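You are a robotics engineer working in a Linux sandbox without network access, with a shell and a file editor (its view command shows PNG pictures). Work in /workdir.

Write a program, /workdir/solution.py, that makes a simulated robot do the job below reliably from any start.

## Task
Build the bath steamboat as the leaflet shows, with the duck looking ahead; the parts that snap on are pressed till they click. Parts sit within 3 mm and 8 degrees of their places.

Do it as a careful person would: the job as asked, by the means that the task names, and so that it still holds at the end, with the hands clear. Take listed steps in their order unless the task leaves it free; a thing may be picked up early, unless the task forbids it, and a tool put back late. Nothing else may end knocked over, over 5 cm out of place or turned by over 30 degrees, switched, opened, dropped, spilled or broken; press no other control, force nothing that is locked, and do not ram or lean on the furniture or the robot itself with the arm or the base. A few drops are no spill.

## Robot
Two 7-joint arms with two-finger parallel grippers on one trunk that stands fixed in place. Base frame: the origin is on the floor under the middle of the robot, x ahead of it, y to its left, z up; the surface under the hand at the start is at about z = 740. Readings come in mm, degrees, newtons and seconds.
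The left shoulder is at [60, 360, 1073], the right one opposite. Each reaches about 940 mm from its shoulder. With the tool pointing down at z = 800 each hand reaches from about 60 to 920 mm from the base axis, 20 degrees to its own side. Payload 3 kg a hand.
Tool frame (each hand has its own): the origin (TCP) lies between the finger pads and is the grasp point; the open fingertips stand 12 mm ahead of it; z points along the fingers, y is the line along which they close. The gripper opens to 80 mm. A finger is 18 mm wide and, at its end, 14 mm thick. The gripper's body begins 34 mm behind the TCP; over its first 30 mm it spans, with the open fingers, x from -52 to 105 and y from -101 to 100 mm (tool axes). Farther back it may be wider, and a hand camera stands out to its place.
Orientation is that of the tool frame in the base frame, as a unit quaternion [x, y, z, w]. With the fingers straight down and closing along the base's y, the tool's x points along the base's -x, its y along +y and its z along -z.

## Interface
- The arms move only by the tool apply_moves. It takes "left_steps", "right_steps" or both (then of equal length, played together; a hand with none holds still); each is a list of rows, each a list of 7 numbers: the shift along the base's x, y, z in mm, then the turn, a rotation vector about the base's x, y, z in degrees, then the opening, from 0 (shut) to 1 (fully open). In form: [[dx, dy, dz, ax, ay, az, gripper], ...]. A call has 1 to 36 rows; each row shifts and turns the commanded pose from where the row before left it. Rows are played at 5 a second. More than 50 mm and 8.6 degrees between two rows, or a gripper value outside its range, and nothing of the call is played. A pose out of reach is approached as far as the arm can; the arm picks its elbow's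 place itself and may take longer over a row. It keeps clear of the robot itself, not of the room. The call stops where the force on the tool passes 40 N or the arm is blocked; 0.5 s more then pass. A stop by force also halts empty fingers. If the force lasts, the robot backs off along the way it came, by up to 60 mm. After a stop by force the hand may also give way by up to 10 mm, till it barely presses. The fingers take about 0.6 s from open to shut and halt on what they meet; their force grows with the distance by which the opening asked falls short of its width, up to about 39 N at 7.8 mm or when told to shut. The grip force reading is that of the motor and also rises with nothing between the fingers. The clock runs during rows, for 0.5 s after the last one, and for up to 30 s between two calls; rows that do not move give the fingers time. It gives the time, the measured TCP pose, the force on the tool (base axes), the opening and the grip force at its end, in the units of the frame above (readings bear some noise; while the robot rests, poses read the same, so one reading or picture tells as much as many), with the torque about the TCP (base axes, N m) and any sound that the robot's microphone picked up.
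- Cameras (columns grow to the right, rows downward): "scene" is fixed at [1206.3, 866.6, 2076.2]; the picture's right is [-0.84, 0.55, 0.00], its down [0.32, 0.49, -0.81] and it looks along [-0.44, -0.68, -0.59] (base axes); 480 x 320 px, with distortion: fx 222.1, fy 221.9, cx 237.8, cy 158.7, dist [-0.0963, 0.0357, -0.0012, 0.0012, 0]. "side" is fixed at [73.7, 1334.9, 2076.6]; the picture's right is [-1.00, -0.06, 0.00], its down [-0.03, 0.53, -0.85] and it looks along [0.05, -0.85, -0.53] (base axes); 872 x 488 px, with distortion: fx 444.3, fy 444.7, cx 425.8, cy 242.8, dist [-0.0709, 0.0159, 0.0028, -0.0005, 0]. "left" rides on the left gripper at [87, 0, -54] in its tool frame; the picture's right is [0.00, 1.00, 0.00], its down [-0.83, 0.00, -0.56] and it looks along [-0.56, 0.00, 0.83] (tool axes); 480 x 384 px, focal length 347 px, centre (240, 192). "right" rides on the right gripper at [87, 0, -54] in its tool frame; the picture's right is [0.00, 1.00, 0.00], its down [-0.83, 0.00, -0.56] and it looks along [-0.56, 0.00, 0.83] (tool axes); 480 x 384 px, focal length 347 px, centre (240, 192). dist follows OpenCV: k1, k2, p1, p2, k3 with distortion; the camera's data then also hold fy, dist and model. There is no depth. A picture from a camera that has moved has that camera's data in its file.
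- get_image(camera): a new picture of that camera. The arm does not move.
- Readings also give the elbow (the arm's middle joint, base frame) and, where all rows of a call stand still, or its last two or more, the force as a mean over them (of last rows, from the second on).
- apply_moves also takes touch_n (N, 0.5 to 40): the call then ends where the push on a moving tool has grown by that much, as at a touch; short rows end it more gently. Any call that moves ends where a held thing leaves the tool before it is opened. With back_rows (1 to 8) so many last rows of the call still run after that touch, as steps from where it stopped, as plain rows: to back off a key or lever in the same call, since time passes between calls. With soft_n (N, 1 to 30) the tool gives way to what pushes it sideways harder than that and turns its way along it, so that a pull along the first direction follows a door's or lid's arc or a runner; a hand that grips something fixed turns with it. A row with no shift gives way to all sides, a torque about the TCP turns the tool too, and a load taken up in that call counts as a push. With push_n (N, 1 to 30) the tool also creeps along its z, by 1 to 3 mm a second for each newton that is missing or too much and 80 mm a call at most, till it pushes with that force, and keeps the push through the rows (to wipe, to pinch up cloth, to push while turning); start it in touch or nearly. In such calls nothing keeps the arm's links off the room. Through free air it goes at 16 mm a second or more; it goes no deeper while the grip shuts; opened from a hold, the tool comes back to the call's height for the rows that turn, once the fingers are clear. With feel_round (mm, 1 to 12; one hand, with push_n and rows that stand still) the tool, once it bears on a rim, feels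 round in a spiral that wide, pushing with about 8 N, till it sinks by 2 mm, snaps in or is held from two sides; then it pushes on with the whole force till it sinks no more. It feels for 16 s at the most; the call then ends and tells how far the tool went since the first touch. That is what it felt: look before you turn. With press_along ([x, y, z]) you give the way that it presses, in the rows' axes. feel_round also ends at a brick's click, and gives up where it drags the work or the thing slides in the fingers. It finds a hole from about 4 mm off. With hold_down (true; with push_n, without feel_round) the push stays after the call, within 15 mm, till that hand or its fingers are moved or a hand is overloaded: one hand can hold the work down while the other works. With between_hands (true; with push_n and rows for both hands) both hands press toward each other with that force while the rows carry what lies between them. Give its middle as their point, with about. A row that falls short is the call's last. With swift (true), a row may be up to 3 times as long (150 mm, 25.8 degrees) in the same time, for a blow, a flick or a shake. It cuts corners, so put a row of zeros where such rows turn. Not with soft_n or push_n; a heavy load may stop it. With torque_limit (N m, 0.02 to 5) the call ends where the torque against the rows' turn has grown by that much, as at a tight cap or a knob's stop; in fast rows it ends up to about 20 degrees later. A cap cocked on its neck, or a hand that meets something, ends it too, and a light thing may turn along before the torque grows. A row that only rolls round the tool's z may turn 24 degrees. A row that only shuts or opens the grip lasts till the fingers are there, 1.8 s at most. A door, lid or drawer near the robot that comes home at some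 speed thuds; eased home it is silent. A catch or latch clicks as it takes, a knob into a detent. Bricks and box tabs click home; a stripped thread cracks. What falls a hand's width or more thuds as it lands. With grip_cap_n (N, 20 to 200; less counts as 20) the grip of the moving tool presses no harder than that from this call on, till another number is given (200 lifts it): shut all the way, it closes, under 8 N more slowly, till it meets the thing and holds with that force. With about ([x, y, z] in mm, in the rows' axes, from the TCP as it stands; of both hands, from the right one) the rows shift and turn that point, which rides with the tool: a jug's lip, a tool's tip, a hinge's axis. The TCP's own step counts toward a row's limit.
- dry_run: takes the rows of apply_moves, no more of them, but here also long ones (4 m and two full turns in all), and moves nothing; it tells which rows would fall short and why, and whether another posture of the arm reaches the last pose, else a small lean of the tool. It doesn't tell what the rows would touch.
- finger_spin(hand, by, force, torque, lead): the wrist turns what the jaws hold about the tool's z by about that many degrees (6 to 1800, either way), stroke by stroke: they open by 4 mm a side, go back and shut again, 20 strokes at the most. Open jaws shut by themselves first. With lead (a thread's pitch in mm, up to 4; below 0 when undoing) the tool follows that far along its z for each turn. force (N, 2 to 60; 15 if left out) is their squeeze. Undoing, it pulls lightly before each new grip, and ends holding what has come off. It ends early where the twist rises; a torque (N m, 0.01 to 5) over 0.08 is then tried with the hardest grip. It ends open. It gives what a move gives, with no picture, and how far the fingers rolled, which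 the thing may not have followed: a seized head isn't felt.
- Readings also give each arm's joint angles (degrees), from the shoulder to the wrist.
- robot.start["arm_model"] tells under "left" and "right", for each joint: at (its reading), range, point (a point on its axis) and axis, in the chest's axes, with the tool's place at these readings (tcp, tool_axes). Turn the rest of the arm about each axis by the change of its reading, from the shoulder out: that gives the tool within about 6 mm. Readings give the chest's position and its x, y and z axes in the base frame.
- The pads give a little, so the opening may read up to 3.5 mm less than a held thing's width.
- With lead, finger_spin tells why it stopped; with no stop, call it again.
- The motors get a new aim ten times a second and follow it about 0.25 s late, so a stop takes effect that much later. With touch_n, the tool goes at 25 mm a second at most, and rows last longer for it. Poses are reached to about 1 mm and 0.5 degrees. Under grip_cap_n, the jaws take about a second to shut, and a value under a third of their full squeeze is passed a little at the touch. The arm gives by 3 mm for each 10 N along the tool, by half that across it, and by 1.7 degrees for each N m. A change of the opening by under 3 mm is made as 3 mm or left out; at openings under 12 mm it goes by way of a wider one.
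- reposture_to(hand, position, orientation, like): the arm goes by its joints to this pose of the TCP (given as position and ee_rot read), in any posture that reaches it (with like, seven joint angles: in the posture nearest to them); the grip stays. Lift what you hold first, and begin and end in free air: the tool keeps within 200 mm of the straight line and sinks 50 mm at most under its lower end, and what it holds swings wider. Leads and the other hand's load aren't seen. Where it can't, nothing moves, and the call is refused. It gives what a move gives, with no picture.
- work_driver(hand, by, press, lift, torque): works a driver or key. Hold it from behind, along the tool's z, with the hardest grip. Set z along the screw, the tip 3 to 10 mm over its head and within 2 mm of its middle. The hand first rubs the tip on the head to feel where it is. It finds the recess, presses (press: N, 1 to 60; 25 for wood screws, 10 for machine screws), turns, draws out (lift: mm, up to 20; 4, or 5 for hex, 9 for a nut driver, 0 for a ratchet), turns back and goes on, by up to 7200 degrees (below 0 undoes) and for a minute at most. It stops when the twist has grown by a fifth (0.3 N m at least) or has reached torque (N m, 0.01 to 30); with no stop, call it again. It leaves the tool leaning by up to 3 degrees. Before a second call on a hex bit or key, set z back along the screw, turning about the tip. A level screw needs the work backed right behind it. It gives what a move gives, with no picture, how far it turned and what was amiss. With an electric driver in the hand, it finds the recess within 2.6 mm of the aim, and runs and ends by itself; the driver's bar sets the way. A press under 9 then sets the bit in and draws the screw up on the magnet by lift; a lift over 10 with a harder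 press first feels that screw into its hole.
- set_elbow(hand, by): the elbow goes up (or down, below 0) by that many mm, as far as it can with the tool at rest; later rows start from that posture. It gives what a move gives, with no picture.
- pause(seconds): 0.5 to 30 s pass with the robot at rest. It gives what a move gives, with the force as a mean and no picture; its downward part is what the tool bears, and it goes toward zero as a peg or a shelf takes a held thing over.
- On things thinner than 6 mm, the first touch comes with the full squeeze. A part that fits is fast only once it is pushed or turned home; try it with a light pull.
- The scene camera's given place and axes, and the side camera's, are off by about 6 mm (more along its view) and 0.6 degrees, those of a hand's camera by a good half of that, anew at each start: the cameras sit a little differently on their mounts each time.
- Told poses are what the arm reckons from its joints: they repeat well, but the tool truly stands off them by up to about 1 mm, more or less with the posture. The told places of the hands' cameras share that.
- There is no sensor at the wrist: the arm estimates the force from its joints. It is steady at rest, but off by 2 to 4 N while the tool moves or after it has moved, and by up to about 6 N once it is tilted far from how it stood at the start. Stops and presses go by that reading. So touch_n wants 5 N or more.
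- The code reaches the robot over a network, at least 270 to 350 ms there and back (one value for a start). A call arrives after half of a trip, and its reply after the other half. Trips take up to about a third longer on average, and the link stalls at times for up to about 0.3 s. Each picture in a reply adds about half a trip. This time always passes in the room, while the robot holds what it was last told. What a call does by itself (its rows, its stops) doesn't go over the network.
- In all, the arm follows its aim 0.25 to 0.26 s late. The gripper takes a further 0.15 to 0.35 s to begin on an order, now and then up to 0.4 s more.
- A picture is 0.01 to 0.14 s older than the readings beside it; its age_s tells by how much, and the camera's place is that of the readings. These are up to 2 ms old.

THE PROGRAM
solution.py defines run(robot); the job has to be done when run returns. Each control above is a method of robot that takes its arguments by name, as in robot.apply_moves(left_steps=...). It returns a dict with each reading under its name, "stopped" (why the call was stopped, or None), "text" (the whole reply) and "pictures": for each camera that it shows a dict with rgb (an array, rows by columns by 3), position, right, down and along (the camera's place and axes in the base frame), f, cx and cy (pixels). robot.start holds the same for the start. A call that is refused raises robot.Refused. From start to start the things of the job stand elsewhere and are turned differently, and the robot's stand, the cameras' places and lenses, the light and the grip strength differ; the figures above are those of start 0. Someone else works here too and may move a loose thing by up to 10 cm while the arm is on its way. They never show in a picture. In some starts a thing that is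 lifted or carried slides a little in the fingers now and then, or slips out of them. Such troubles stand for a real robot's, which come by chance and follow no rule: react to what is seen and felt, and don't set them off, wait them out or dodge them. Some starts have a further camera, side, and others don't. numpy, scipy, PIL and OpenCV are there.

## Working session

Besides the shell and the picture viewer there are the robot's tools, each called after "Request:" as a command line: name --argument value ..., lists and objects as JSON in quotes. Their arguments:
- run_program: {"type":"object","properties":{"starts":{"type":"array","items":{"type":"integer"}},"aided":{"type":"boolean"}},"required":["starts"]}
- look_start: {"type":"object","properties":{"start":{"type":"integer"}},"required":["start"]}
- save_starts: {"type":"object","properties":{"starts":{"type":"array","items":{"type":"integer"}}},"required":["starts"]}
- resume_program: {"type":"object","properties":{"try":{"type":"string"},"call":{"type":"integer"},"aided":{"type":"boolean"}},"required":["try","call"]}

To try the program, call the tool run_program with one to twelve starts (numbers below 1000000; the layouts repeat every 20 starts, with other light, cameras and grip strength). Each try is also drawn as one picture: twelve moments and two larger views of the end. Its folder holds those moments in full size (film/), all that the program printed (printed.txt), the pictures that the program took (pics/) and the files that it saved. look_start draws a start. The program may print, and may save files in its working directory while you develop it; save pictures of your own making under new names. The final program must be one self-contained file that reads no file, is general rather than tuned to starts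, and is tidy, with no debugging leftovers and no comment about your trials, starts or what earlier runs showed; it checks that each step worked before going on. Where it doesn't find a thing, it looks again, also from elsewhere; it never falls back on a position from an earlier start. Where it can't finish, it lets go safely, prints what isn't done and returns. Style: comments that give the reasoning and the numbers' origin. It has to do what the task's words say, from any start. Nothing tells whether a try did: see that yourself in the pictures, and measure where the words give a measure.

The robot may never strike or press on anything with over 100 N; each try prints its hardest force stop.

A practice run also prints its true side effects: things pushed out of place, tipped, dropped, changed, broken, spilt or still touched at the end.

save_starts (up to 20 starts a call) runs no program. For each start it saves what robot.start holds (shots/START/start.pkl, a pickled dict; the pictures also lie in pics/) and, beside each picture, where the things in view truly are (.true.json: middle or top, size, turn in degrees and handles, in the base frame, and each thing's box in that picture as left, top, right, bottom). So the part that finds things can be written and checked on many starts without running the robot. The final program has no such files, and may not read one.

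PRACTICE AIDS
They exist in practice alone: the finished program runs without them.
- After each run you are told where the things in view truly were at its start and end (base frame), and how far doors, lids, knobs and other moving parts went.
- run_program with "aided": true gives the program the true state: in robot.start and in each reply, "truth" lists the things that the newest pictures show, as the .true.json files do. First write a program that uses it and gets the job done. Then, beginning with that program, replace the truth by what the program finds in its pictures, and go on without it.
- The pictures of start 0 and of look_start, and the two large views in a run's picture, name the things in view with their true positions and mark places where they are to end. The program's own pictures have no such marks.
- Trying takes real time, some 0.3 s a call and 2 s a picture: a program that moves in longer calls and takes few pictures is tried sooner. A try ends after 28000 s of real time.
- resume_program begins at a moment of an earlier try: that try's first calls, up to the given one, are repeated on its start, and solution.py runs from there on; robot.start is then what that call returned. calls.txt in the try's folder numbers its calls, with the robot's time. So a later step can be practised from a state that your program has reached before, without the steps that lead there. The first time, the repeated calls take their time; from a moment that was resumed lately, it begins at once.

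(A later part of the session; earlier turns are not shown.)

```bash
cd /workdir && cat src/c_seek.py && sed -n 255,275p src/e_plan.py && cat dev/ed.py dev/off.py dev/drop.py
```

```text
# ======================================================================================
# Finding parts
# ======================================================================================

def resting(T0, part, floor):
    """A prior for fit(): the part is about at T0, and lies on the floor in one of its ways.

    The last two give way if the pictures disagree, as for a part that leans on a rim."""
    loose, ups = near(T0, [20, 20, 10, 15, 15, 20]), part.ups.reshape(-1, 3)

    def prior(T):
        corners = apply(T, part.corners)
        above = corners[:, 2] - floor(corners)
        lowest = above.argmin()
        up = ups[(ups @ T[2, :3]).argmax()]
        if part.round and abs(up[2]) < 0.9:          # it can roll to any angle
            up = up * Z + unit(T[2, :3] * (X + Y)) * np.hypot(*up[:2])
        askew = np.degrees(np.cross(T[:3, :3] @ up, Z))
        weights = 1 / np.hypot([0.7, 0.6, 0.6], [0.2 * above[lowest], *[0.3 * np.linalg.norm(askew)] * 2])
        weights[1:] *= abs(up[2]) > 0.9 or part not in (DUCK, WINDER, MAST)           # these rock on their sides
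        slopes = np.vstack([step_slopes(Z[None], corners[[lowest]], T[:3, 3]), np.eye(6)[3:5]])
        return (np.vstack([loose(T)[0], slopes * weights[:, None]]),
                np.r_[loose(T)[1], np.r_[-above[lowest], askew[:2]] * weights])
    return prior


class Evidence:
    """How much each pixel of a view speaks for each colour of a part: the log of how much likelier
    it is as that colour than as a sample of its surroundings. What other things cover counts a bit against.

    A fallen part may lie on top of other things, so these then cover only where their own colours show."""

    def __init__(self, view, part, others, fallen=True):
        self.view, self.part = view, part
        self.scale = view.scale(view.on_level(view.centre, TABLE)[0])
        painted = view.paint(others)
        if fallen:
            painted = sum(cv2.dilate(np.uint8(painted == 1 + k), np.ones((5, 5))) * (view.match[colour] > 0.4)
                          for k, colour in enumerate(PALETTE))
        self.open = cv2.dilate(painted + view.paint(view.screens), np.ones((3, 3))) == 0
        window = (int(4 * part.radius * self.scale) | 1,) * 2
        self.maps = {}
        for colour in set(part.colours):
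            match = view.match[colour]
            stray = 0.25 if colour == 'steel' else 0.1           # steel may mirror anything
            odds = ((1 - stray) * match + stray) / (0.7 * cv2.blur(match * self.open, window) + 0.3)
            self.maps[1 + PALETTE.index(colour)] = np.where(self.open, np.log(odds), -0.1).astype('f')

    def weigh(self, T):
        """For the part at T: the evidence (square mm of sure pixels), the share that matches, and the share seen."""
        view, part = self.view, self.part
        painted = view.paint([(part, T)])
        scale = view.scale(apply(T, part.middle))
        total = sum(values[painted == label].sum() for label, values in self.maps.items())
        matched = sum(view.match[PALETTE[label - 1]][(painted == label) & self.open].sum() for label in self.maps)
        seen = np.count_nonzero(painted[self.open])
        inside = view.shows(view.project(apply(T, part.corners)), 0).mean()
        return total / scale ** 2, matched / max(seen, 1), inside * seen / max(np.count_nonzero(painted), 1)

    def seeds(self):
        """The pixels around which the part's colours gather, as (strength, pixel). All of them beat one alone."""
        spread = min(0.45 * self.part.radius, 25) * self.scale
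        density = sum(np.sqrt(cv2.GaussianBlur(np.maximum(values, 0), (0, 0), spread, borderType=cv2.BORDER_CONSTANT))
                      for label, values in self.maps.items() if PALETTE[label - 1] != 'black')
        peaks = (density == cv2.dilate(density, np.ones((int(3 * spread) | 1,) * 2))) & (density > 0.3)
        return [(density[v, u], np.array([u, v], float)) for v, u in zip(*np.nonzero(peaks))]

    def guesses(self, pixel, floor, fallen):
        """Tries the part at every rest and heading around the pixel. Gives the best few as (odds, pose)."""
        view, part = self.view, self.part
        spot = landing(view, pixel, floor)
        half, slack = 26, 14                             # px of a drawing, in which the part's radius is 22
        zoom = 22 / (part.radius * view.scale(spot))
        warp = np.c_[np.eye(2) * zoom, half + slack - pixel * zoom]
        around = {label: cv2.warpAffine(cv2.GaussianBlur(values, (0, 0), 0.4 / zoom), warp,
                                        (2 * (half + slack) + 1,) * 2, borderValue=-0.1)
                  for label, values in self.maps.items()}
        found = []
        for number, rest in enumerate(part.rests if fallen else part.rests[:part.usual]):
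            height = -apply(rest, part.corners - part.middle)[:, 2].min()
            middle = view.on_level(pixel, floor(spot[None])[0] + height)[0]
            folds = np.isclose(part.ups[number] @ rest[2, :3], 1).sum()
            tries = []
            for yaw in np.arange(0, 360 / folds, 10):
                T = shift(*middle) @ turn(Z, yaw) @ rest @ shift(*-part.middle)
                drawn = view.paint([(part, T)], (2 * half + 1,) * 2, pixel - half / zoom, zoom)
                sums = sum(cv2.matchTemplate(values, (drawn == label).astype('f'), cv2.TM_CCORR)
                           for label, values in around.items())
                _, best, _, at = cv2.minMaxLoc(sums)
                moved = view.on_level(pixel + (np.array(at) - slack) / zoom, middle[2])[0] - middle
                tries.append((best, 1.0 if number < part.usual else 0.35, shift(*moved) @ T))
            sums = np.array([best for best, _, _ in tries])
            found += [tries[k] for k in np.flatnonzero((sums >= np.roll(sums, 1)) & (sums >= np.roll(sums, -1)))]
        found.sort(key=lambda guess: -guess[0] * guess[1])
        return [(odds, T) for best, odds, T in found[:6] if best > max(0.6 * found[0][0], 20)]


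def off_centre(view, point):
    """How far out in the picture a point is: 0 in the middle, 1 at the border or behind a finger."""
    to_tool = inv(view.tool)
    behind = view.screens[0][0].hides(apply(to_tool, view.camera[:3, 3]), apply(to_tool, [point]), shrink=-3)[0]
    return max(abs(view.project(point) / view.size * 2 - 1).max(), behind)


def landing(view, pixel, floor):
    """Where a part would be that shows at this pixel: about 15 mm above the first floor that its ray meets."""
    heights = TABLE + np.arange(135, 14, -4)
    points = view.on_level(np.tile(pixel, (len(heights), 1)), heights)
    return points[np.argmax(heights <= floor(points) + 15)]


Sighting = collections.namedtuple('Sighting', 'quality sound view odds pose')


def search(part, views, others, floor, allowed, fallen=True):
    """Looks for a part in these views, wherever allowed(point). Gives its likeliest pose, or None.

    Every view that shows a place well has its say, since glare may rob the part of its colour in one."""
    seeds, evidence = [], {view: Evidence(view, part, others, fallen) for view in views}
    for view in views:
        for density, pixel in evidence[view].seeds():
            spot = landing(view, pixel, floor)
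            if allowed(spot) and off_centre(view, spot) < max(0.92, min(off_centre(v, spot) for v in views) + 0.1):
                seeds.append((density * (2 - off_centre(view, spot)), pixel, view))

    def fitted(view, odds, T):
        showing = [view] + [v for v in views if v is not view and off_centre(v, apply(T, part.middle)) < 0.85]
        T, edges = fit(part, T, showing, resting(T, part, floor), (3 + part.radius / 12, 4, 2.5, 1.5), others)
        amount, matched, seen = evidence[view].weigh(T)
        sound = edges[0] > 0.48 and matched > 0.5 and seen > 0.4 and allowed(apply(T, part.middle))
        return Sighting(odds * amount * edges.mean() ** 2, sound, view, odds, T)

    found = [fitted(view, odds, T) for _, pixel, view in sorted(seeds, key=lambda seed: -seed[0])[:16]
             for odds, T in evidence[view].guesses(pixel, floor, fallen)]
    # A part that has fallen may also lean on a rim or on the boat.
    for _, _, view, odds, T in sorted(found, key=lambda sighting: -sighting.quality)[:3 * (fallen and part in STEPS)]:
        middle = shift(*apply(T, part.middle))
        found += [fitted(view, 0.6 * odds, middle @ turn(turn(Z, a)[:3, 0], 30) @ inv(middle) @ T)
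                  for a in range(0, 360, 60)]
    found = [sighting for sighting in found if sighting.sound and sighting.quality > 0]
    return max(found, key=lambda sighting: sighting.quality).pose if found else None
        ok = np.isfinite(ranks)
        ranks[ok] += self.room.finger_costs(self.goals[0] @ self.grips.pose[ok], self.grips.width[ok])[0]
        some = np.union1d(thinned(costs.min(0), self.grips, 250), thinned(ranks, self.grips, 100, each=1))
        return self.best(self.grips[some], costs[:, some])

    def held_leg(self, arm, planned):
        """The best way to go on for an arm that holds the part. The margins allow for a grip a little off its plan."""
        distance, angle = gap(arm.grip.pose, planned.pose)
        grips = as_grips(arm.grip, planned) if distance < 1.6 and angle < 3 else as_grips(arm.grip)
        return self.best(grips, np.array([[0 if a is arm else np.inf] * len(grips) for a in self.arms]))

    def aside(self, arm):
        """A pose in which the arm can be rid of its part: lying properly if it can, else as it hangs under the hand."""
        spots = self.room.spots(arm.chain.shoulder)
        for rests, drops in ((self.rests, [0, 3]), ([DOWN @ inv(arm.grip.pose)], [0, 4, 10, 20, 40])):
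            for drop in drops:
                places = shift(z=drop) @ laid(self.part, rests, spots)
                costs = self.room.costs([arm], places, as_grips(arm.grip)).ravel()
                if np.isfinite(costs).any():
                    return places[costs.argmin()]
        raise Trouble(f'there is no room to lay the {self.part.name} down')
def sub(f,a,b,n=1):
    f='/workdir/src/'+f if '/' not in f else f
    s=open(f).read(); assert s.count(a)>=1,(f,a); assert n==0 or s.count(a)==1,('many',f,a); open(f,'w').write(s.replace(a,b))
def block(f,start,end,new):
    """replace from the line that has start up to (not including) end"""
    f='/workdir/src/'+f if '/' not in f else f
    s=open(f).read(); assert s.count(start)==1,(f,start,s.count(start)); i=s.index(start); j=s.index(end,i+len(start)) if end else len(s); open(f,'w').write(s[:i]+new+s[j:])
# offline helper: job with a restored state
import types,sys,os,pickle,glob
for f in sorted(glob.glob('src/*.py')): exec(open(f).read())
exec(open('dev/debug.py').read())
_say=print
_st=pickle.load(open('shots/0/start.pkl','rb'))
def job_of(run,n=10**6):
    job=Job(types.SimpleNamespace(start=_st)); _restore(job,run,n); return job
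def log(kind,*a,**k): print('   ',kind,*[getattr(x,'name',x) for x in a if not isinstance(x,Job)])
def pick_cost(job,room,part,T):
    G=grips_for(part,T[2,:3]); G.pose,G.width=G.start,G.span
    c=(room.costs(job.arms,T[None],G)[:,0]+G.cost).min(0); return round(c.min(),1),round(G.width[c.argmin()],1)
import json
def views_of(run,job):
    V=[]
    for f in sorted(glob.glob(run+'/pics/*.png')):
        n,side=os.path.basename(f)[:-4].split('_')
        if n=='000' or side not in('left','right'): continue
        d=json.load(open(f[:-4]+'.json')); d['rgb']=cv2.imread(f)[...,::-1].copy()
        v=View(d,job.arms[side=='right'],80); v.n=int(n); V.append(v)
    return V
def eyes(run):
    """open_eyes on the recorded pictures"""
    job=Job(types.SimpleNamespace(start=_st)); V=views_of(run,job); it=iter(V)
    job.fly=lambda *a:None
    for a in job.arms: a.look=lambda:next(it)
    job.find_lost=lambda:None
    job.open_eyes(); return job,V


# ---- development only: lets go of each part once in mid-flight, to exercise the recovery ----
_dropped, _dice, _play, _travel = set(), np.random.default_rng(), Arm.play, Scene.travel
def _travel_flagged(s, arm, goal):
    arm.flying = True
    try: return _travel(s, arm, goal)
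    finally: arm.flying = False
def _play_dropping(arm, way, rest=0, **options):
    if getattr(arm, 'flying', 0) and arm.part and arm.part is not HULL and arm.part not in _dropped and len(way) > 6 and _dice.random() < 0.7:
        _dropped.add(arm.part); k = int(_dice.integers(2, len(way)))
        _play(arm, way[:k]); part = arm.part; arm.part = None
        log('DROP', part, arm.tool[:3, 3]); arm.opening = WIDEST; _play(arm, way[k:k + 2], rest=2); arm.part = part
        arm.opening = 0; return _play(arm, [], rest=1)
    return _play(arm, way, rest, **options)
Arm.play, Scene.travel = _play_dropping, _travel_flagged
```

```bash
cd /workdir && cat src/c_see.py src/d_arm.py
```

```text
# ======================================================================================
# Pictures, and fitting shapes to their edges
# ======================================================================================

# The hand camera's nominal pose in the tool frame (columns: right, down, along).
CAMERA = pose((86.7, 0, -53.9), Rotation.from_matrix([[0, -0.827, -0.562], [1, 0, 0], [0, -0.562, 0.827]]).as_matrix())


# What each colour may look like once the picture is balanced on the table's wood:
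# the ranges of hue (degrees), saturation, brightness (the wood's is 1) and lead over the grey around.
WOOD = np.array([1.19, 1.0, 0.73])
ANY = (-999, 999)
COLOURS = dict(red=((-18, 12), (0.25, 2), (0.1, 9)), orange=((9, 35), (0.5, 2), (0.1, 9)),
               brown=((14, 28), (0.33, 2), (0.1, 9)), yellow=((34, 68), (0.5, 2), (0.1, 9)),
               green=((85, 175), (0.18, 2), (0.1, 9)), blue=((195, 240), (0.3, 2), (0.1, 9)),
               white=(ANY, (-1, 0.19), (0.55, 9), (1.2, 999)), steel=(ANY, (-1, 0.19), (0.45, 9), (1.2, 999)),
               grey=(ANY, (-1, 0.24), (0.1, 9)), black=(ANY, ANY, (-1, 0.42)),
               wood=((24, 66), (0.23, 0.58), (0.5, 9)))
PALETTE = list(COLOURS)


def wood_colour(views):
    """The mean colour of the table top in these pictures, leaving out what is too bright to tell."""
    rgb = np.vstack([view.rgb[::4, ::4] for view in views])
    hue, saturation, value = cv2.split(cv2.cvtColor(rgb.astype('f'), cv2.COLOR_RGB2HSV))
    return np.median(rgb[(abs(hue - 42) < 18) & (abs(saturation - 0.33) < 0.22) & (abs(value - 180) < 70)], axis=0)


class View:
    """One picture with the place of its camera."""

    def __init__(self, picture, arm, opening):
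        self.rgb, self.arm = picture['rgb'], arm
        axes = np.array([picture['right'], picture['down'], picture['along']]).T
        self.told = pose(picture['position'], Rotation.from_matrix(axes).as_matrix())
        self.opening = round(float(opening))
        self.f, self.centre = picture['f'], np.array([picture['cx'], picture['cy']]) - 0.5
        self.size = np.array(self.rgb.shape[1::-1])
        # Colour counts for more than brightness, since shadows change the brightness alone.
        rgb = np.sqrt(self.rgb.astype('f') / 255 + 0.02)
        grey = rgb.mean(2, keepdims=True)
        self.tones = cv2.GaussianBlur(grey + 2.0 * (rgb - grey), (0, 0), 0.6)

    @property
    def camera(self):
        return self.arm.level @ self.told @ self.arm.mount

    @property
    def tool(self):
        return self.arm.level @ self.told @ inv(CAMERA)

    @property
    def screens(self):
        """What is always in the way of this view."""
        return [(fingers(self.opening), self.tool)]

    @property
    @functools.lru_cache(8)
    def match(self):
        """For each colour: how well each pixel matches it, from 0 to 1."""
        rgb = (self.rgb * WOOD / WOOD[0] / self.arm.wood).astype('f')
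        # In sunlight red and then green run into their ceiling; they are made up as if for wood.
        clipped = (self.rgb > 248) & (self.rgb[..., 2:] < 245)
        for k in (1, 0):
            rgb[..., k] = np.maximum(rgb[..., k], clipped[..., k] * rgb[..., k + 1] * WOOD[k] / WOOD[k + 1])
        hue, saturation, value = cv2.split(cv2.cvtColor(cv2.GaussianBlur(rgb, (0, 0), 0.6), cv2.COLOR_RGB2HSV))
        # Steel and white differ from the grey tray by being brighter than the grey around them.
        window = (int(70 * self.scale(self.on_level(self.centre, TABLE)[0])) | 1,) * 2
        grey = np.float32(saturation < 0.22)
        lead = value * (cv2.blur(grey, window) + 0.3) / (cv2.blur(value * grey, window) + 0.12)
        channels = (hue + 60) % 360 - 60 - 6 * clipped[..., 0], saturation + 0.07 * clipped[..., 1], value, lead
        return {name: np.prod([np.clip(np.minimum(x - low, high - x) / blur + 0.5, 0, 1, dtype='f')
                               for x, (low, high), blur in zip(channels, ranges, (4, 0.1, 0.3, 0.2))], axis=0)
                for name, ranges in COLOURS.items()}

    def scale(self, point):
        """Pixels for each mm at this point."""
        return self.f / max(apply(inv(self.camera), point)[2], 1.0)

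    def paint(self, things, size=None, origin=0, zoom=1.0):
        """Draws things (shape, pose), far solids first; a pixel gets 1 + its colour's number.

        This is done three times as fine, since a polygon's border pixels are all filled."""
        canvas = np.zeros(3 * np.array(size or self.rgb.shape[:2]), np.uint8)
        for shape, T in things:
            local = apply(inv(self.camera) @ T, shape.corners)
            pixels = (local[:, :2] / np.maximum(local[:, 2:], 5.0) * self.f + self.centre - origin) * zoom
            outlines = np.split(np.int32(16 * (3 * pixels + 1)), shape.splits)
            for k in np.argsort(-np.linalg.norm(apply(T, shape.centres) - self.camera[:3, 3], axis=1)):
                cv2.fillConvexPoly(canvas, cv2.convexHull(outlines[k]), 1 + PALETTE.index(shape.colours[k]), shift=4)
        return canvas[1::3, 1::3]

    def project(self, points):
        local = apply(inv(self.camera), points)
        return local[..., :2] / np.maximum(local[..., 2:], 1e-3) * self.f + self.centre

    def shows(self, pixels, border=3):
        return ((pixels > border) & (pixels < self.size - 1 - border)).all(-1)

    def on_level(self, pixels, z):
        """Where the rays through these pixels meet the height z."""
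        rays = np.c_[(np.reshape(pixels, (-1, 2)) - self.centre) / self.f, np.ones(np.size(pixels) // 2)]
        rays = rays @ self.camera[:3, :3].T
        return self.camera[:3, 3] + rays * ((z - self.camera[2, 3]) / np.minimum(rays[:, 2], -1e-3))[:, None]


def sample(image, pixels):
    flat = pixels.reshape(len(pixels), -1, 2).astype('f')
    values = cv2.remap(image, flat, None, cv2.INTER_LINEAR, borderMode=cv2.BORDER_REPLICATE)
    return values.reshape(pixels.shape[:-1] + image.shape[2:])


class Edges:
    """The edges that a shape shows in a view, and the steps of colour found across them."""

    def __init__(self, view, shape, T, reach, screens=()):
        edge, eye = shape.edge, apply(inv(T), view.camera[:3, 3])
        to_eye = unit(eye - edge['point'])
        front1, front2 = (edge['n1'] * to_eye).sum(1), (edge['n2'] * to_eye).sum(1)
        outline = (front1 > 0) != (front2 > 0)
        crease = edge['sharp'] & (np.minimum(front1, front2) > 0.15)
        index = np.flatnonzero((outline | crease) & view.shows(view.project(apply(T, edge['point']))))
        stride = max(1, len(index) // shape.samples)
        index = index[::stride]
        index = index[~shape.hides(eye, edge['point'][index])]
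        for other, place in screens:
            to_other = inv(place) @ T
            index = index[~other.hides(apply(to_other, eye), apply(to_other, edge['point'][index]))]
        self.view, self.index, self.local, self.outline = view, index, edge['point'][index], outline[index]
        self.pixel = view.project(apply(T, self.local))
        along = view.project(apply(T, self.local + 0.1 * edge['along'][index])) - self.pixel
        self.length = np.linalg.norm(along, axis=1) * 10 * edge['length'][index] * stride       # px of edge
        along = unit(along)
        outward = view.project(apply(T, self.local + 0.1 * (edge['n1'] + edge['n2'])[index])) - self.pixel
        self.normal = along[:, ::-1] * [1, -1]
        self.normal *= np.where((self.normal * outward).sum(1) < 0, -1, 1)[:, None]
        self.offset, self.strength = np.zeros((2, len(index), 1))
        if len(index):
            self._find_steps(along, int(np.ceil(reach)))

    def _find_steps(self, along, reach):
        """Keeps the three strongest steps on each normal, to a fraction of a pixel."""
        across = np.arange(-reach - 2, reach + 3)
        grid = (self.pixel[:, None, None] + across[:, None, None] * self.normal[:, None, None]
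                + np.array([-1.5, 0, 1.5])[:, None] * along[:, None, None])
        profile = sample(self.view.tones, grid).mean(2)
        slope = np.linalg.norm(profile[:, 2:] - profile[:, :-2], axis=2)
        before, here, after = slope[:, :-2], slope[:, 1:-1], slope[:, 2:]
        peak = np.where((here >= before) & (here > after), here, 0)
        fine = across[2:-2] + 0.5 * (before - after) / np.minimum(before - 2 * here + after, -1e-6)
        best = np.argsort(-peak, axis=1)[:, :3]
        peak = np.take_along_axis(peak, best, 1)
        self.offset = np.where(peak > 0, np.take_along_axis(fine, best, 1), 0)
        # Grain makes steps of about 0.02, a real edge 0.1 and more.
        self.strength = peak ** 2 / (peak ** 2 + 0.07 ** 2) * np.sqrt(peak / (peak[:, :1] + 1e-6))

    def misses(self, T, spread):
        """For the pose T: how far each edge is from the step it likely belongs to (px), and how surely."""
        moved = ((self.view.project(apply(T, self.local)) - self.pixel) * self.normal).sum(1)
        miss = self.offset - moved[:, None]
        odds = self.strength * np.exp(-0.5 * (miss / spread) ** 2)
        total = odds.sum(1) + 1e-9
        return (odds * miss).sum(1) / total, total / (total + 0.3)

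    def slopes(self, T):
        """Pixels along the normals for each mm that the points move, and the points themselves."""
        world = apply(T, self.local)
        local = apply(inv(self.view.camera), world)
        depth = local[:, 2:]
        rate = np.c_[self.normal, -(self.normal * local[:, :2]).sum(1) / depth[:, 0]] * self.view.f / depth
        return rate @ self.view.camera[:3, :3].T, world


def step_slopes(rate, points, origin):
    """Pixels for each of the six parts of a step about origin (see nudge)."""
    return np.c_[rate, np.radians(np.cross(points - origin, rate))]


@functools.lru_cache(None)
def fingers(opening):
    return Shape(finger_solids(opening, fuller=1), spacing=100)


def fit(shape, T, views, prior, reaches, others=(), arm=None):
    """Moves the shape till its edges lie on those in the pictures.

    prior(T) gives what is known besides, as (slopes, misses) in units of its own doubt. `reaches` are the
    distances (mm) that are searched, one after the other; `others` are things (shape, pose) that may hide it.
    The arm's reckoning is off by up to 1 mm with its posture, so each view but the first may be shifted a bit.
    With an arm, the place of that arm's camera on its mount is fitted as well.
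    Gives the pose and, for each view, the share of the edges that were found in it."""
    slips = np.zeros((len(views), 3))
    doubt = np.r_[3, 3, 6, 0.4, 0.4, 0.4, [0.01] * 3, [0.3 if arm else 0.6] * (slips.size - 3)]     # mount, views
    for reach in reaches:
        edges = []
        for view, slip in zip(views, slips):
            pixels = np.clip(reach * view.scale(apply(T, shape.middle)), 2.0, 70.0)
            edges.append((Edges(view, shape, shift(*slip) @ T, pixels, [*view.screens, *others]), 0.4 * pixels))
        for _ in range(4):
            slopes, misses = prior(T)
            off = np.r_[difference(arm.mount, np.eye(4)) if arm else np.zeros(6), slips.ravel()]
            rows = [np.c_[slopes, np.zeros((len(misses), len(doubt))), misses],
                    np.c_[np.zeros((len(doubt), 6)), np.diag(1 / doubt), -off / doubt]]
            for k, (edge, spread) in enumerate(edges):
                miss, sure = edge.misses(shift(*slips[k]) @ T, spread)
                rate, points = edge.slopes(T)
                camera = edge.view.camera
                mount = -step_slopes(rate, points, camera[:3, 3]) @ np.kron(np.eye(2), camera[:3, :3]) * bool(arm)
                # Neighbours err alike: 12 px of edge count as one measurement.
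                weight = np.sqrt(sure * edge.length / 12) / (0.2 + 0.5 * spread)
                slip = np.kron(np.eye(len(views))[k], rate)
                rows.append(np.c_[step_slopes(rate, points, T[:3, 3]), mount, slip, miss] * weight[:, None])
            rows = np.vstack(rows)
            step = np.linalg.solve(rows[:, :-1].T @ rows[:, :-1], rows[:, :-1].T @ rows[:, -1])
            T, slips = nudge(T, step[:6]), slips + step[12:].reshape(-1, 3)
            if arm:
                arm.mount = arm.mount @ nudge(np.eye(4), step[6:12])
    return T, np.array([edge.length @ edge.misses(shift(*slip) @ T, 1.0)[1] / max(edge.length.sum(), 10)
                        for (edge, _), slip in zip(edges, slips)])


def near(T0, doubt, frame=None):
    """A prior for fit(): the pose is T0, give or take `doubt` (mm and degrees, along the frame's axes)."""
    slopes = np.kron(np.eye(2), (T0 if frame is None else frame)[:3, :3].T) / np.array(doubt, float)[:, None]
    return lambda T: (slopes, slopes @ difference(T0, T))
# ======================================================================================
# The arms: kinematics and moves
# ======================================================================================

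DOWN = pose(axes=np.diag([-1.0, 1.0, -1.0]))       # fingers down, camera toward the robot
WIDEST = 80.0                                      # the gripper's full opening


class Trouble(Exception):
    """A step has not worked out; whoever catches this looks again and tries anew."""


class Chain:
    """An arm's joints, from the model that the robot gives."""

    def __init__(self, model, chest):
        self.at = np.array(model['at'])
        self.low, self.high = np.array(model['range']).T
        self.axes, self.points = unit(model['axis']), apply(chest, model['point'])
        self.tool = chest @ pose(model['tcp'], Rotation.from_matrix(np.array(model['tool_axes']).T).as_matrix())
        self.cross = np.array([np.cross(np.eye(3), axis) for axis in self.axes])
        self.shoulder = self.points[0]

    def forward(self, joints):
        """For rows of joint angles: the tool's poses, and each joint's axis and a point on it."""
        angle = np.radians(joints - self.at)[..., None, None]
        turns = np.eye(3) + np.sin(angle) * self.cross + (1 - np.cos(angle)) * (self.cross @ self.cross)
        R, p = np.eye(3), np.zeros(3)
        axes, points = np.zeros((2, len(joints), 7, 3))
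        for j in range(7):
            axes[:, j], points[:, j] = R @ self.axes[j], R @ self.points[j] + p
            R = R @ turns[:, j]
            p = points[:, j] - R @ self.points[j]
        T = np.tile(np.eye(4), (len(joints), 1, 1))
        T[:, :3, :3], T[:, :3, 3] = R @ self.tool[:3, :3], R @ self.tool[:3, 3] + p
        return T, axes, points

    def solve(self, goals, rounds=25):
        """Joint angles with the elbow up for each of the goals, and the miss (mm) that is left.

        Damped least squares. The last joint turns freely here; room() tells if it is in range."""
        joints = np.tile([0.0, 30, 0, 100, 0, 50, 0], (len(goals), 1))
        joints[:, 0] = self.axes[0, 2] * heading((goals[:, :3, 3] - self.shoulder).T)
        T, axes, _ = self.forward(joints)
        joints[:, 6] = np.degrees(np.arctan2((np.cross(T[:, :3, 1], goals[:, :3, 1]) * axes[:, 6]).sum(1),
                                             (T[:, :3, 1] * goals[:, :3, 1]).sum(1)))
        lever = 200                                  # mm that a radian of the tool's turn counts for
        for _ in range(rounds):
            T, axes, points = self.forward(joints)
            twist = np.radians(rotvec(goals[:, :3, :3] @ T[:, :3, :3].transpose(0, 2, 1)))
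            miss = np.c_[goals[:, :3, 3] - T[:, :3, 3], lever * twist]
            size = np.linalg.norm(miss, axis=1)
            if size.max() < 0.1:
                break
            J = np.concatenate([np.cross(axes, T[:, None, :3, 3] - points), lever * axes], axis=2)
            damping = (20 + 0.1 * size ** 2)[:, None, None] * np.eye(6)
            step = np.degrees(J @ np.linalg.solve(J.transpose(0, 2, 1) @ J + damping, miss[..., None]))[..., 0]
            joints += step / np.maximum(1, abs(step).max(1, keepdims=True) / 25)
            joints[:, :6] = np.clip(joints[:, :6], self.low[:6], self.high[:6])
        middle = (self.low[6] + self.high[6]) / 2
        joints[:, 6] = (joints[:, 6] - middle + 180) % 360 - 180 + middle
        return joints, size

    def room(self, joints):
        """Degrees that the tightest joint has left to its limit."""
        return np.minimum(joints - self.low, self.high - joints).min(-1)


class Link:
    """The robot, with its latest readings and a count of the sounds that it has heard."""

    def __init__(self, robot):
        self.robot, self.reading, self.heard = robot, robot.start, collections.Counter()

    def call(self, control, **arguments):
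        try:
            reply = getattr(self.robot, control)(**arguments)
        except self.robot.Refused as refusal:
            raise Trouble(f'refused: {refusal}') from None
        self.reading = {**self.reading, **reply}
        self.heard.update(str(reply.get('heard') or '').replace(',', ' ').split())
        return reply


class Arm:
    """One arm with its gripper and camera."""

    def __init__(self, link, side):
        self.link, self.side = link, side
        chest = pose(link.reading['chest position'], np.transpose(link.reading['chest axes']))
        self.chain = Chain(link.reading['arm_model'][side], chest)
        self.opening = WIDEST
        self.part = self.grip = None                 # what the hand holds, and how
        self.mount = np.eye(4)                       # the camera's true pose in its told frame
        self.level = np.eye(4)                       # the shift by which this arm sees the table at TABLE
        self.wood = None                             # the table's colour to this camera
        # The tool's told place and the camera's disagree by about a millimetre. All that is
        # seen is in the camera's terms, so the tool's readings are brought into these.
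        self.offsets = []

    def read(self, name):
        return np.array(self.link.reading[f'{self.side}_{name}'], float)

    @property
    def offset(self):
        return np.median(self.offsets[-5:] or [np.zeros(3)], axis=0) + self.level[:3, 3]

    @property
    def tool(self):
        return pose(self.read('position') + self.offset, Rotation.from_quat(self.read('ee_rot')).as_matrix())

    @property
    def has_lost_part(self):
        """The thinnest hold, the hull's bulkhead, keeps the fingers 3 mm apart."""
        return bool(self.part) and self.read('grip_width') < 1.5

    def look(self):
        view = View(self.link.call('get_image', camera=self.side)['pictures'][self.side], self, self.read('grip_width'))
        self.offsets.append((view.told @ inv(CAMERA))[:3, 3] - self.read('position'))
        return view

    def play(self, way, rest=0, **options):
        """Goes through the poses, one a row, and stands for `rest` rows. Gives why it stopped, if so."""
        way = [self.tool, *way]
        steps = [difference(b, a) for a, b in zip(way, way[1:])] + [np.zeros(6)] * rest
        rows = [[*map(float, step), self.opening / WIDEST] for step in steps]
        for first in range(0, len(rows), 36):
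            options[f'{self.side}_steps'] = rows[first:first + 36]
            stopped = self.link.call('apply_moves', **options)['stopped']
            if self.has_lost_part:
                raise Trouble(f'the {self.part.name} has slipped out of the fingers')
            if stopped:
                return stopped
        return None

    @staticmethod
    def must(stopped):
        if stopped:
            raise Trouble(stopped)

    def go(self, goal, step=30, **options):
        """In a straight line, by `step` mm a row."""
        return self.play(line(self.tool, goal, step), **options)

    def settle(self, goal, within=0.6):
        """Closes in on a goal nearby. The joints stick by about 0.5 mm, so this is tried thrice at most."""
        for _ in range(3):
            distance, angle = gap(self.tool, goal)
            if distance < within and angle < within:
                return
            self.must(self.go(goal, step=15, rest=1))
        if max(gap(self.tool, goal)) > 2.5:
            raise Trouble('the arm falls short of its goal')

    def bear_down(self, force, lowest):
        """Pushes down on what the hand touches till the force is force(), or the tool is at its lowest; then eases off.

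        The aim goes on by 2 mm a call, which adds about 4 N. A sudden push would spring other joints of the boat."""
        top, aimed_by = self.tool[2, 3], 0
        while self.read('wrist_force')[2] < force() and self.tool[2, 3] > lowest:
            if aimed_by >= top - self.tool[2, 3] + 26:          # that is near 50 N, whatever the reading says
                break
            aimed_by += 2
            if self.play([shift(z=-2) @ self.tool], rest=1):
                return                               # after a stop the aim is where the tool is
        if aimed_by:
            self.go(shift(z=max(aimed_by - (top - self.tool[2, 3]) - 1, 0)) @ self.tool, step=4)

    def set_opening(self, width):
        self.opening = float(np.clip(width, 0, WIDEST))
        return self.play([], rest=1)

    def raise_elbow(self):
        """Left to itself, the elbow sags sideways move by move till the shoulder runs into its limits."""
        elbow_axis = self.chain.forward(self.read('joint angles')[None])[1][0, 3]
        if abs(angle_between(elbow_axis, Z) - 90) > 22:
            self.link.call('set_elbow', hand=self.side, by=200)

    def reposture(self, goal, joints):
        self.link.call('reposture_to', hand=self.side, position=(goal[:3, 3] - self.offset).tolist(),
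                       orientation=Rotation.from_matrix(goal[:3, :3]).as_quat().tolist(), like=joints.tolist())

    def way_to(self, goal, joints):
        """A straight way to the goal, on which the hand turns as it would if the joints went
        straight to theirs. The shortest turn could wind the wrist into its limit."""
        start, now = self.tool, self.read('joint angles')
        part = np.linspace(0, 1, 2 + int(max(gap(start, goal)[0] / 15, abs(joints - now).max() / 4)))
        way = self.chain.forward(now + part[:, None] * (joints - now))[0]
        early, late = difference(start, way[0]), difference(goal, way[-1])
        way = np.array([nudge(T, (1 - t) * early + t * late) for T, t in zip(way, part)])
        way[:, :3, 3] = start[:3, 3] + part[:, None] * (goal[:3, 3] - start[:3, 3])
        return way


def line(start, goal, step):
    """Poses from start (left out) to goal, `step` mm or 8 degrees apart at most (a row may turn 8.6)."""
    distance, angle = gap(start, goal)
    count = int(max(distance / step, angle / 8)) + 1
    return [nudge(start, difference(goal, start) * (k + 1) / count) for k in range(count)]


def paced(way, step=40):
    """Thins out a close-set way (its start is left out) to rows of `step` mm or 8 degrees."""
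    way = [way[0]] + [T for a, b in zip(way, way[1:]) for T in line(a, b, step / 8)]
    rows, last = [], way[0]
    for T, following in zip(way[1:], way[2:]):
        distance, angle = gap(last, following)
        if distance > step or angle > 8.3:
            rows.append(last := T)
    return rows + [way[-1]]
```

```bash
cd /workdir && cat dev/debug.py && cat dev/crops.py && ls runs | tail -12 && ls runs/029_start20 | head -30
```

```text
# ---- development only ----
import pickle, time, traceback
np.set_printoptions(precision=1, suppress=True, linewidth=250)
_D = dict(n=0, truth=[], time=0, crops=[], t0=time.time(), pic=-1, rec=[])
_NAMES = {'hull':'boat hull','ballast':'ballast bar','motor':'clockwork motor','wheel':'paddle wheel','mast':'flag mast','ring':'life ring','winder':'wing winder','deck':'boat deck','cabin':'boat cabin','stack':'smokestack','wheelhouse':'wheelhouse','roof':'wheelhouse roof','duck':'duck captain','boat':'boat hull'}
class _Spy:
    def __init__(s, r): s.r = r; s.start = r.start; s.Refused = r.Refused
    def __getattr__(s, name):
        def call(**kw):
            reply = getattr(s.r, name)(**kw); _D['n'] += 1; _D['time'] = reply.get('time', _D['time'])
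            if name == 'get_image': _D['truth'] = reply.get('truth') or []
            if 'left_position' in reply: _D.setdefault('joints', []).append((_D['n'], name, *[np.array(reply[f'{a}_{k}']) for a in ('left', 'right') for k in ('joint angles', 'position', 'ee_rot')]))
            if reply.get('heard'): _say('   heard', reply['heard'])
            st = reply.get('stopped')
            if st and 'as much as was asked' not in st: _say('   STOP', st[:150])
            return reply
        return call
def _say(*a):
    with open('log.txt', 'a') as f: print(f"{_D['n']:3d} {_D['time']:4.0f}s", *a, file=f)
def _crop(v, shape, T, others, out=200):
    e = Edges(v, shape, T, 3, [*v.screens, *others])
    c = v.project(apply(T, shape.corners)); lo, hi = np.maximum(c.min(0), 0), np.minimum(c.max(0), v.size); m = (lo + hi) / 2; r = max((hi - lo).max() / 2, 5) + 14
    k = out / (2 * r); A = np.array([[k, 0, -(m[0] - r) * k], [0, k, -(m[1] - r) * k]])
    im = (255 * (cv2.warpAffine(v.rgb, A, (out, out), flags=cv2.INTER_CUBIC) / 255.) ** .8).astype(np.uint8)
    if len(e.pixel):
        for p, q in zip(e.pixel, e.misses(T, .8)[1]): cv2.circle(im, tuple(np.int32((p - (m - r)) * k * 8)), 6, (0, 255, 0) if q > .3 else (255, 0, 255), -1, cv2.LINE_AA, 3)
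    return cv2.imencode('.jpg', im, [1, 90])[1]
def _vs_truth(part, T):
    c = apply(T, (HULL if part.name == 'boat' else part).middle); ts = [t for t in _D['truth'] if t['name'] == _NAMES[part.name]]
    if not ts: return ''
    t = min(ts, key=lambda t: np.linalg.norm(c - t['centre']))
    return f"| err {c - t['centre']} yaw {(heading(T[:3, 0]) - t['yaw'] + 90) % 180 - 90:.0f} tilt {angle_between(T[:3, 2], Z):.0f}/{t['tilt']}"
_ALL = [HULL, *STEPS]
def _dump(job):
    d = dict(job.table.__dict__); d['trays'] = [T for _, T in job.table.trays]
    if _D.get('table') is not job.table: pickle.dump({k: v.astype('f2') if k == 'inland' else v.astype('f') if getattr(v, 'dtype', 0) == float else v for k, v in d.items() if k not in ('heights', 'ground')}, open('table.pkl', 'wb')); _D['table'] = job.table
    _D.setdefault('states', {})[_D['n']] = dict(trays=d['trays'], places={_ALL.index(p): T for p, T in job.places.items()}, built=[_ALL.index(p) for p in job.built], arms=[{k: getattr(a, k) for k in ('mount', 'level', 'wood', 'offsets')} for a in job.arms])
    pickle.dump(_D['states'], open('states.pkl', 'wb'))
def _restore(job, folder, n):
    t = job.table = Table.__new__(Table); t.__dict__ = pickle.load(open(folder + '/table.pkl', 'rb')); t.trays = list(zip(TRAYS.values(), t.trays)); t.inland = t.inland.astype('f')
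    if 'bare' not in t.__dict__: t.bare = np.minimum(t.ground, TABLE); t.rise = np.where(t.heights - t.ground > 20, t.heights - t.ground, 0)
    t._map_trays()
    S = pickle.load(open(folder + '/states.pkl', 'rb')); n = max(k for k in S if k <= n); s = S[n]
    if 'trays' in s: t.trays = list(zip(TRAYS.values(), s['trays'])); t._map_trays()
    job.places = {_ALL[k]: T for k, T in s['places'].items()}; job.built = [_ALL[k] for k in s['built']]; job.sights = {p: [] for p in job.places}; job.set_boat(job.places[HULL])
    for a, d in zip(job.arms, s['arms']): a.__dict__.update(d)
    return n
def log(kind, *a, view=None, others=()):
    if kind == 'state': return _dump(a[0]), _say('state', len(a[0].built))
    if view is not None:
        part, T, T0, edges, matched = a
        d = difference(T, T0); d[:3] = apply(T, part.middle) - apply(T0, part.middle)
        if kind == 'held': d = np.r_[d[:3] @ view.tool[:3, :3], d[3:] @ view.tool[:3, :3]]
        _say(kind, part.name, view.arm.side[0], d, 'e', np.round(edges * 100).astype(int), f'm{matched * 100:.0f}', _vs_truth(part, T))
        _D['crops'].append((_D['n'], kind, part.name, _crop(view, part, T, others)))
        _D['rec'].append(dict(n=_D['n'], kind=kind, name=part.name, T=T, T0=T0, camera=view.camera, tool=view.tool, opening=view.opening, side=view.arm.side, wood=view.arm.wood, truth=_D['truth'], others=[(getattr(s, 'name', None), P) for s, P in others]))
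    elif kind == 'plan':
        part, leg, T = a
        if leg.arm is None: return _say('plan', part.name, 'NONE', T[:3, 3], T[2, :3])
        t = T @ leg.grip.start
        _say('plan', part.name, leg.arm.side[0], leg.kind, f'c{leg.cost:.1f} w{leg.grip.width:.0f} tilt{angle_between(t[:3, 2], -Z):.0f} tw{gap(leg.grip.start, leg.grip.pose)[1]:.0f}', 'at', T[:3, 3].round(), f"real {time.time() - _D['t0']:.0f}s")
    else:
        _say(kind, *[x.name if isinstance(x, Part) else (x or '')[:40] if x is None or isinstance(x, str) else x for x in a])
_seek = Scene.seek
def _seek_logged(s, part, views, fallen=True):
    others = s.screens(part); ok = _seek(s, part, views, fallen)
    if fallen and len(views) == 1 and part is not HULL:
        v = views[0]; _D.setdefault('seeks', []).append(dict(n=_D['n'], part=_ALL.index(part), png=cv2.imencode('.png', v.rgb)[1], told=v.told, f=v.f, centre=v.centre, opening=v.opening, side=v.arm.side, truth=_D['truth'], T=s.places.get(part) if ok else None,
            trays=[T for _, T in s.table.trays], places={_ALL.index(p): T for p, T in s.places.items() if p is not part}, built=[_ALL.index(p) for p in s.built]))
        pickle.dump(_D['seeks'], open('seeks.pkl', 'wb'))
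        if ok: log('sought', part, s.places[part], s.places[part], fit(part, s.places[part], views, near(s.places[part], [.01] * 6), (1.5,), others)[1], 0, view=v, others=others)
        else: _say('unseen', part.name, [(t['centre'], t['tilt']) for t in _D['truth'] if t['name'] == _NAMES[part.name]])
    return ok
Scene.seek = _seek_logged
_run = run
def run(robot):
    try: _run(_Spy(robot))
    except Exception: _say(traceback.format_exc()); print(traceback.format_exc()[-500:])
    finally: pickle.dump(_D.get('joints'), open('joints.pkl', 'wb')); pickle.dump((_D['crops'], _D['rec']), open('crops.pkl', 'wb')); _say('END real', time.time() - _D['t0'], 'cpu', time.process_time(), 'MB', __import__('resource').getrusage(0).ru_maxrss // 1024)
import pickle,sys,cv2
sys.path.insert(0,'dev'); from view import montage,save
C=pickle.load(open(sys.argv[1]+'/crops.pkl','rb'))[0]
cond=sys.argv[2] if len(sys.argv)>2 else 'True'
C=[c for c in C if eval(cond,dict(n=c[0],kind=c[1],name=c[2]))]
save('tmp/v.png',montage([cv2.imdecode(c[3],1) for c in C],int(sys.argv[3]) if len(sys.argv)>3 else 8,float(sys.argv[4]) if len(sys.argv)>4 else 1,[f'{c[0]} {c[1]} {c[2]}' for c in C])); print(len(C))
027_start6
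027_start8
027_start9
028_start28
028_start29
028_start33
028_start38
028_start47
029_start20
029_start21
029_start22
029_start24
calls.txt
crops.pkl
film
film.png
joints.pkl
log.txt
pics
printed.txt
seeks.pkl
solution.py
states.pkl
table.pkl
```

```bash
cd /workdir && grep -n -i "wheelhouse" runs/029_start20/log.txt | cut -c1-190 | head -40; python dev/crops.py runs/029_start20 "name=='wheelhouse'" 8
```

```text
445:704 1617s plan wheelhouse r home c0.1 w34 tilt0 tw0 at [ 554. -248.  740.] real 2088s
448:707 1629s follow wheelhouse r [ 0.3 -1.2  0.1 -0.1 -0.3  0.9] e [71 68] m84 | err [ 0.2 -0.7  0.1] yaw -1 tilt 0/0
451:713 1638s held wheelhouse r [ 0.2 -0.1 -0.4  0.1 -0.1  0.3] e [63] m0 | err [ 0.1 -0.3  0.3] yaw -1 tilt 0/0
452:715 1641s held wheelhouse r [ 0.1  0.  -0.1  0.1  0.   0. ] e [64] m0 | err [ 0.2 -0.4  0.8] yaw -1 tilt 0/0
453:715 1641s plan wheelhouse r home c0.0 w34 tilt0 tw0 at [ 554. -251.  781.] real 2112s
454:716 1644s DROP wheelhouse [ 597.5 -144.6  887.5]
455:718 1648s TROUBLE the wheelhouse has slipped out of the fi
457:725 1672s sought wheelhouse r [0. 0. 0. 0. 0. 0.] e [75] m0 
458:725 1672s found wheelhouse [ 559.9 -148.1  740.1] [-0. -0.  1.] 1
459:725 1672s plan wheelhouse l home c0.7 w34 tilt7 tw0 at [ 560. -148.  740.] real 2144s
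462:728 1686s follow wheelhouse l [-0.7  1.6  1.  -0.2  0.2  0.2] e [62 75] m68 
465:736 1698s held wheelhouse l [-0.2 -0.3  0.2 -0.3 -0.4 -0. ] e [53] m0 | err [0.1 1.3 1.1] yaw -0 tilt 1/180
466:738 1701s held wheelhouse l [-0.3  0.1  0.4 -0.  -0.2  0.1] e [51] m0 | err [0.3 0.5 0.7] yaw -0 tilt 1/180
467:738 1701s held wheelhouse l [-0.6  0.   0.7 -0.  -0.5  0.2] e [51] m0 | err [0.4 0.3 0.4] yaw -0 tilt 1/180
468:738 1701s plan wheelhouse l home c0.4 w34 tilt7 tw0 at [ 559. -146.  781.] real 2172s
469:740 1708s held wheelhouse l [ 0.  -0.  -0.1  0.  -0.3  0.2] e [53] m0 | err [ 0.6 -0.3  1.5] yaw -0 tilt 1/179
470:740 1708s held wheelhouse l [-1.3 -0.1  2.  -0.   2.2  0. ] e [59] m0 | err [ 1.4  0.4 -0.8] yaw -0 tilt 2/179
473:743 1711s held wheelhouse l [-0.  -0.1 -0.1  0.  -0.2 -0. ] e [54] m0 | err [ 0.8 -0.3  0.4] yaw -0 tilt 0/179
474:743 1711s held wheelhouse l [-1.2 -0.1  2.  -0.   2.3 -0.1] e [61] m0 | err [ 1.4  0.3 -1.8] yaw -0 tilt 2/179
477:745 1716s peck wheelhouse 1.7 [-0.9  1.3  1.5]
478:756 1730s press wheelhouse 1.4 [1.4 0.5 3.6] True 0
480:759 1734s seated wheelhouse l [-0.9 -0.4  2.3 -0.4 -0.4  0.3] e [63] m0 | err [-0.4 -1.2  2.6] yaw 0 tilt 0/180
483:777 1764s top wheelhouse [ 1.4 -0.5 -2.  -0.1 -0.1  0.1] 1
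502:875 1934s top wheelhouse [ 0.5 -1.4 -2.1 -0.1 -0.   0.3] 1
519:977 2109s top wheelhouse [ 0.3 -0.4 -2.2  0.1 -0.2 -0.1] 1
536:1078 2284s top wheelhouse [ 0.8 -0.9 -2.  -0.2 -0.3 -0.2] 1
553:1189 2491s top wheelhouse [ 1.   0.3 -2.  -0.2 -0.1 -0.1] 1
570:1300 2717s top wheelhouse [ 0.8 -0.2 -1.8 -0.2 -0.1  0.1] 1
587:1405 2929s top wheelhouse [ 0.2 -0.4 -1.8  0.1 -0.1 -0.1] 1
13
```

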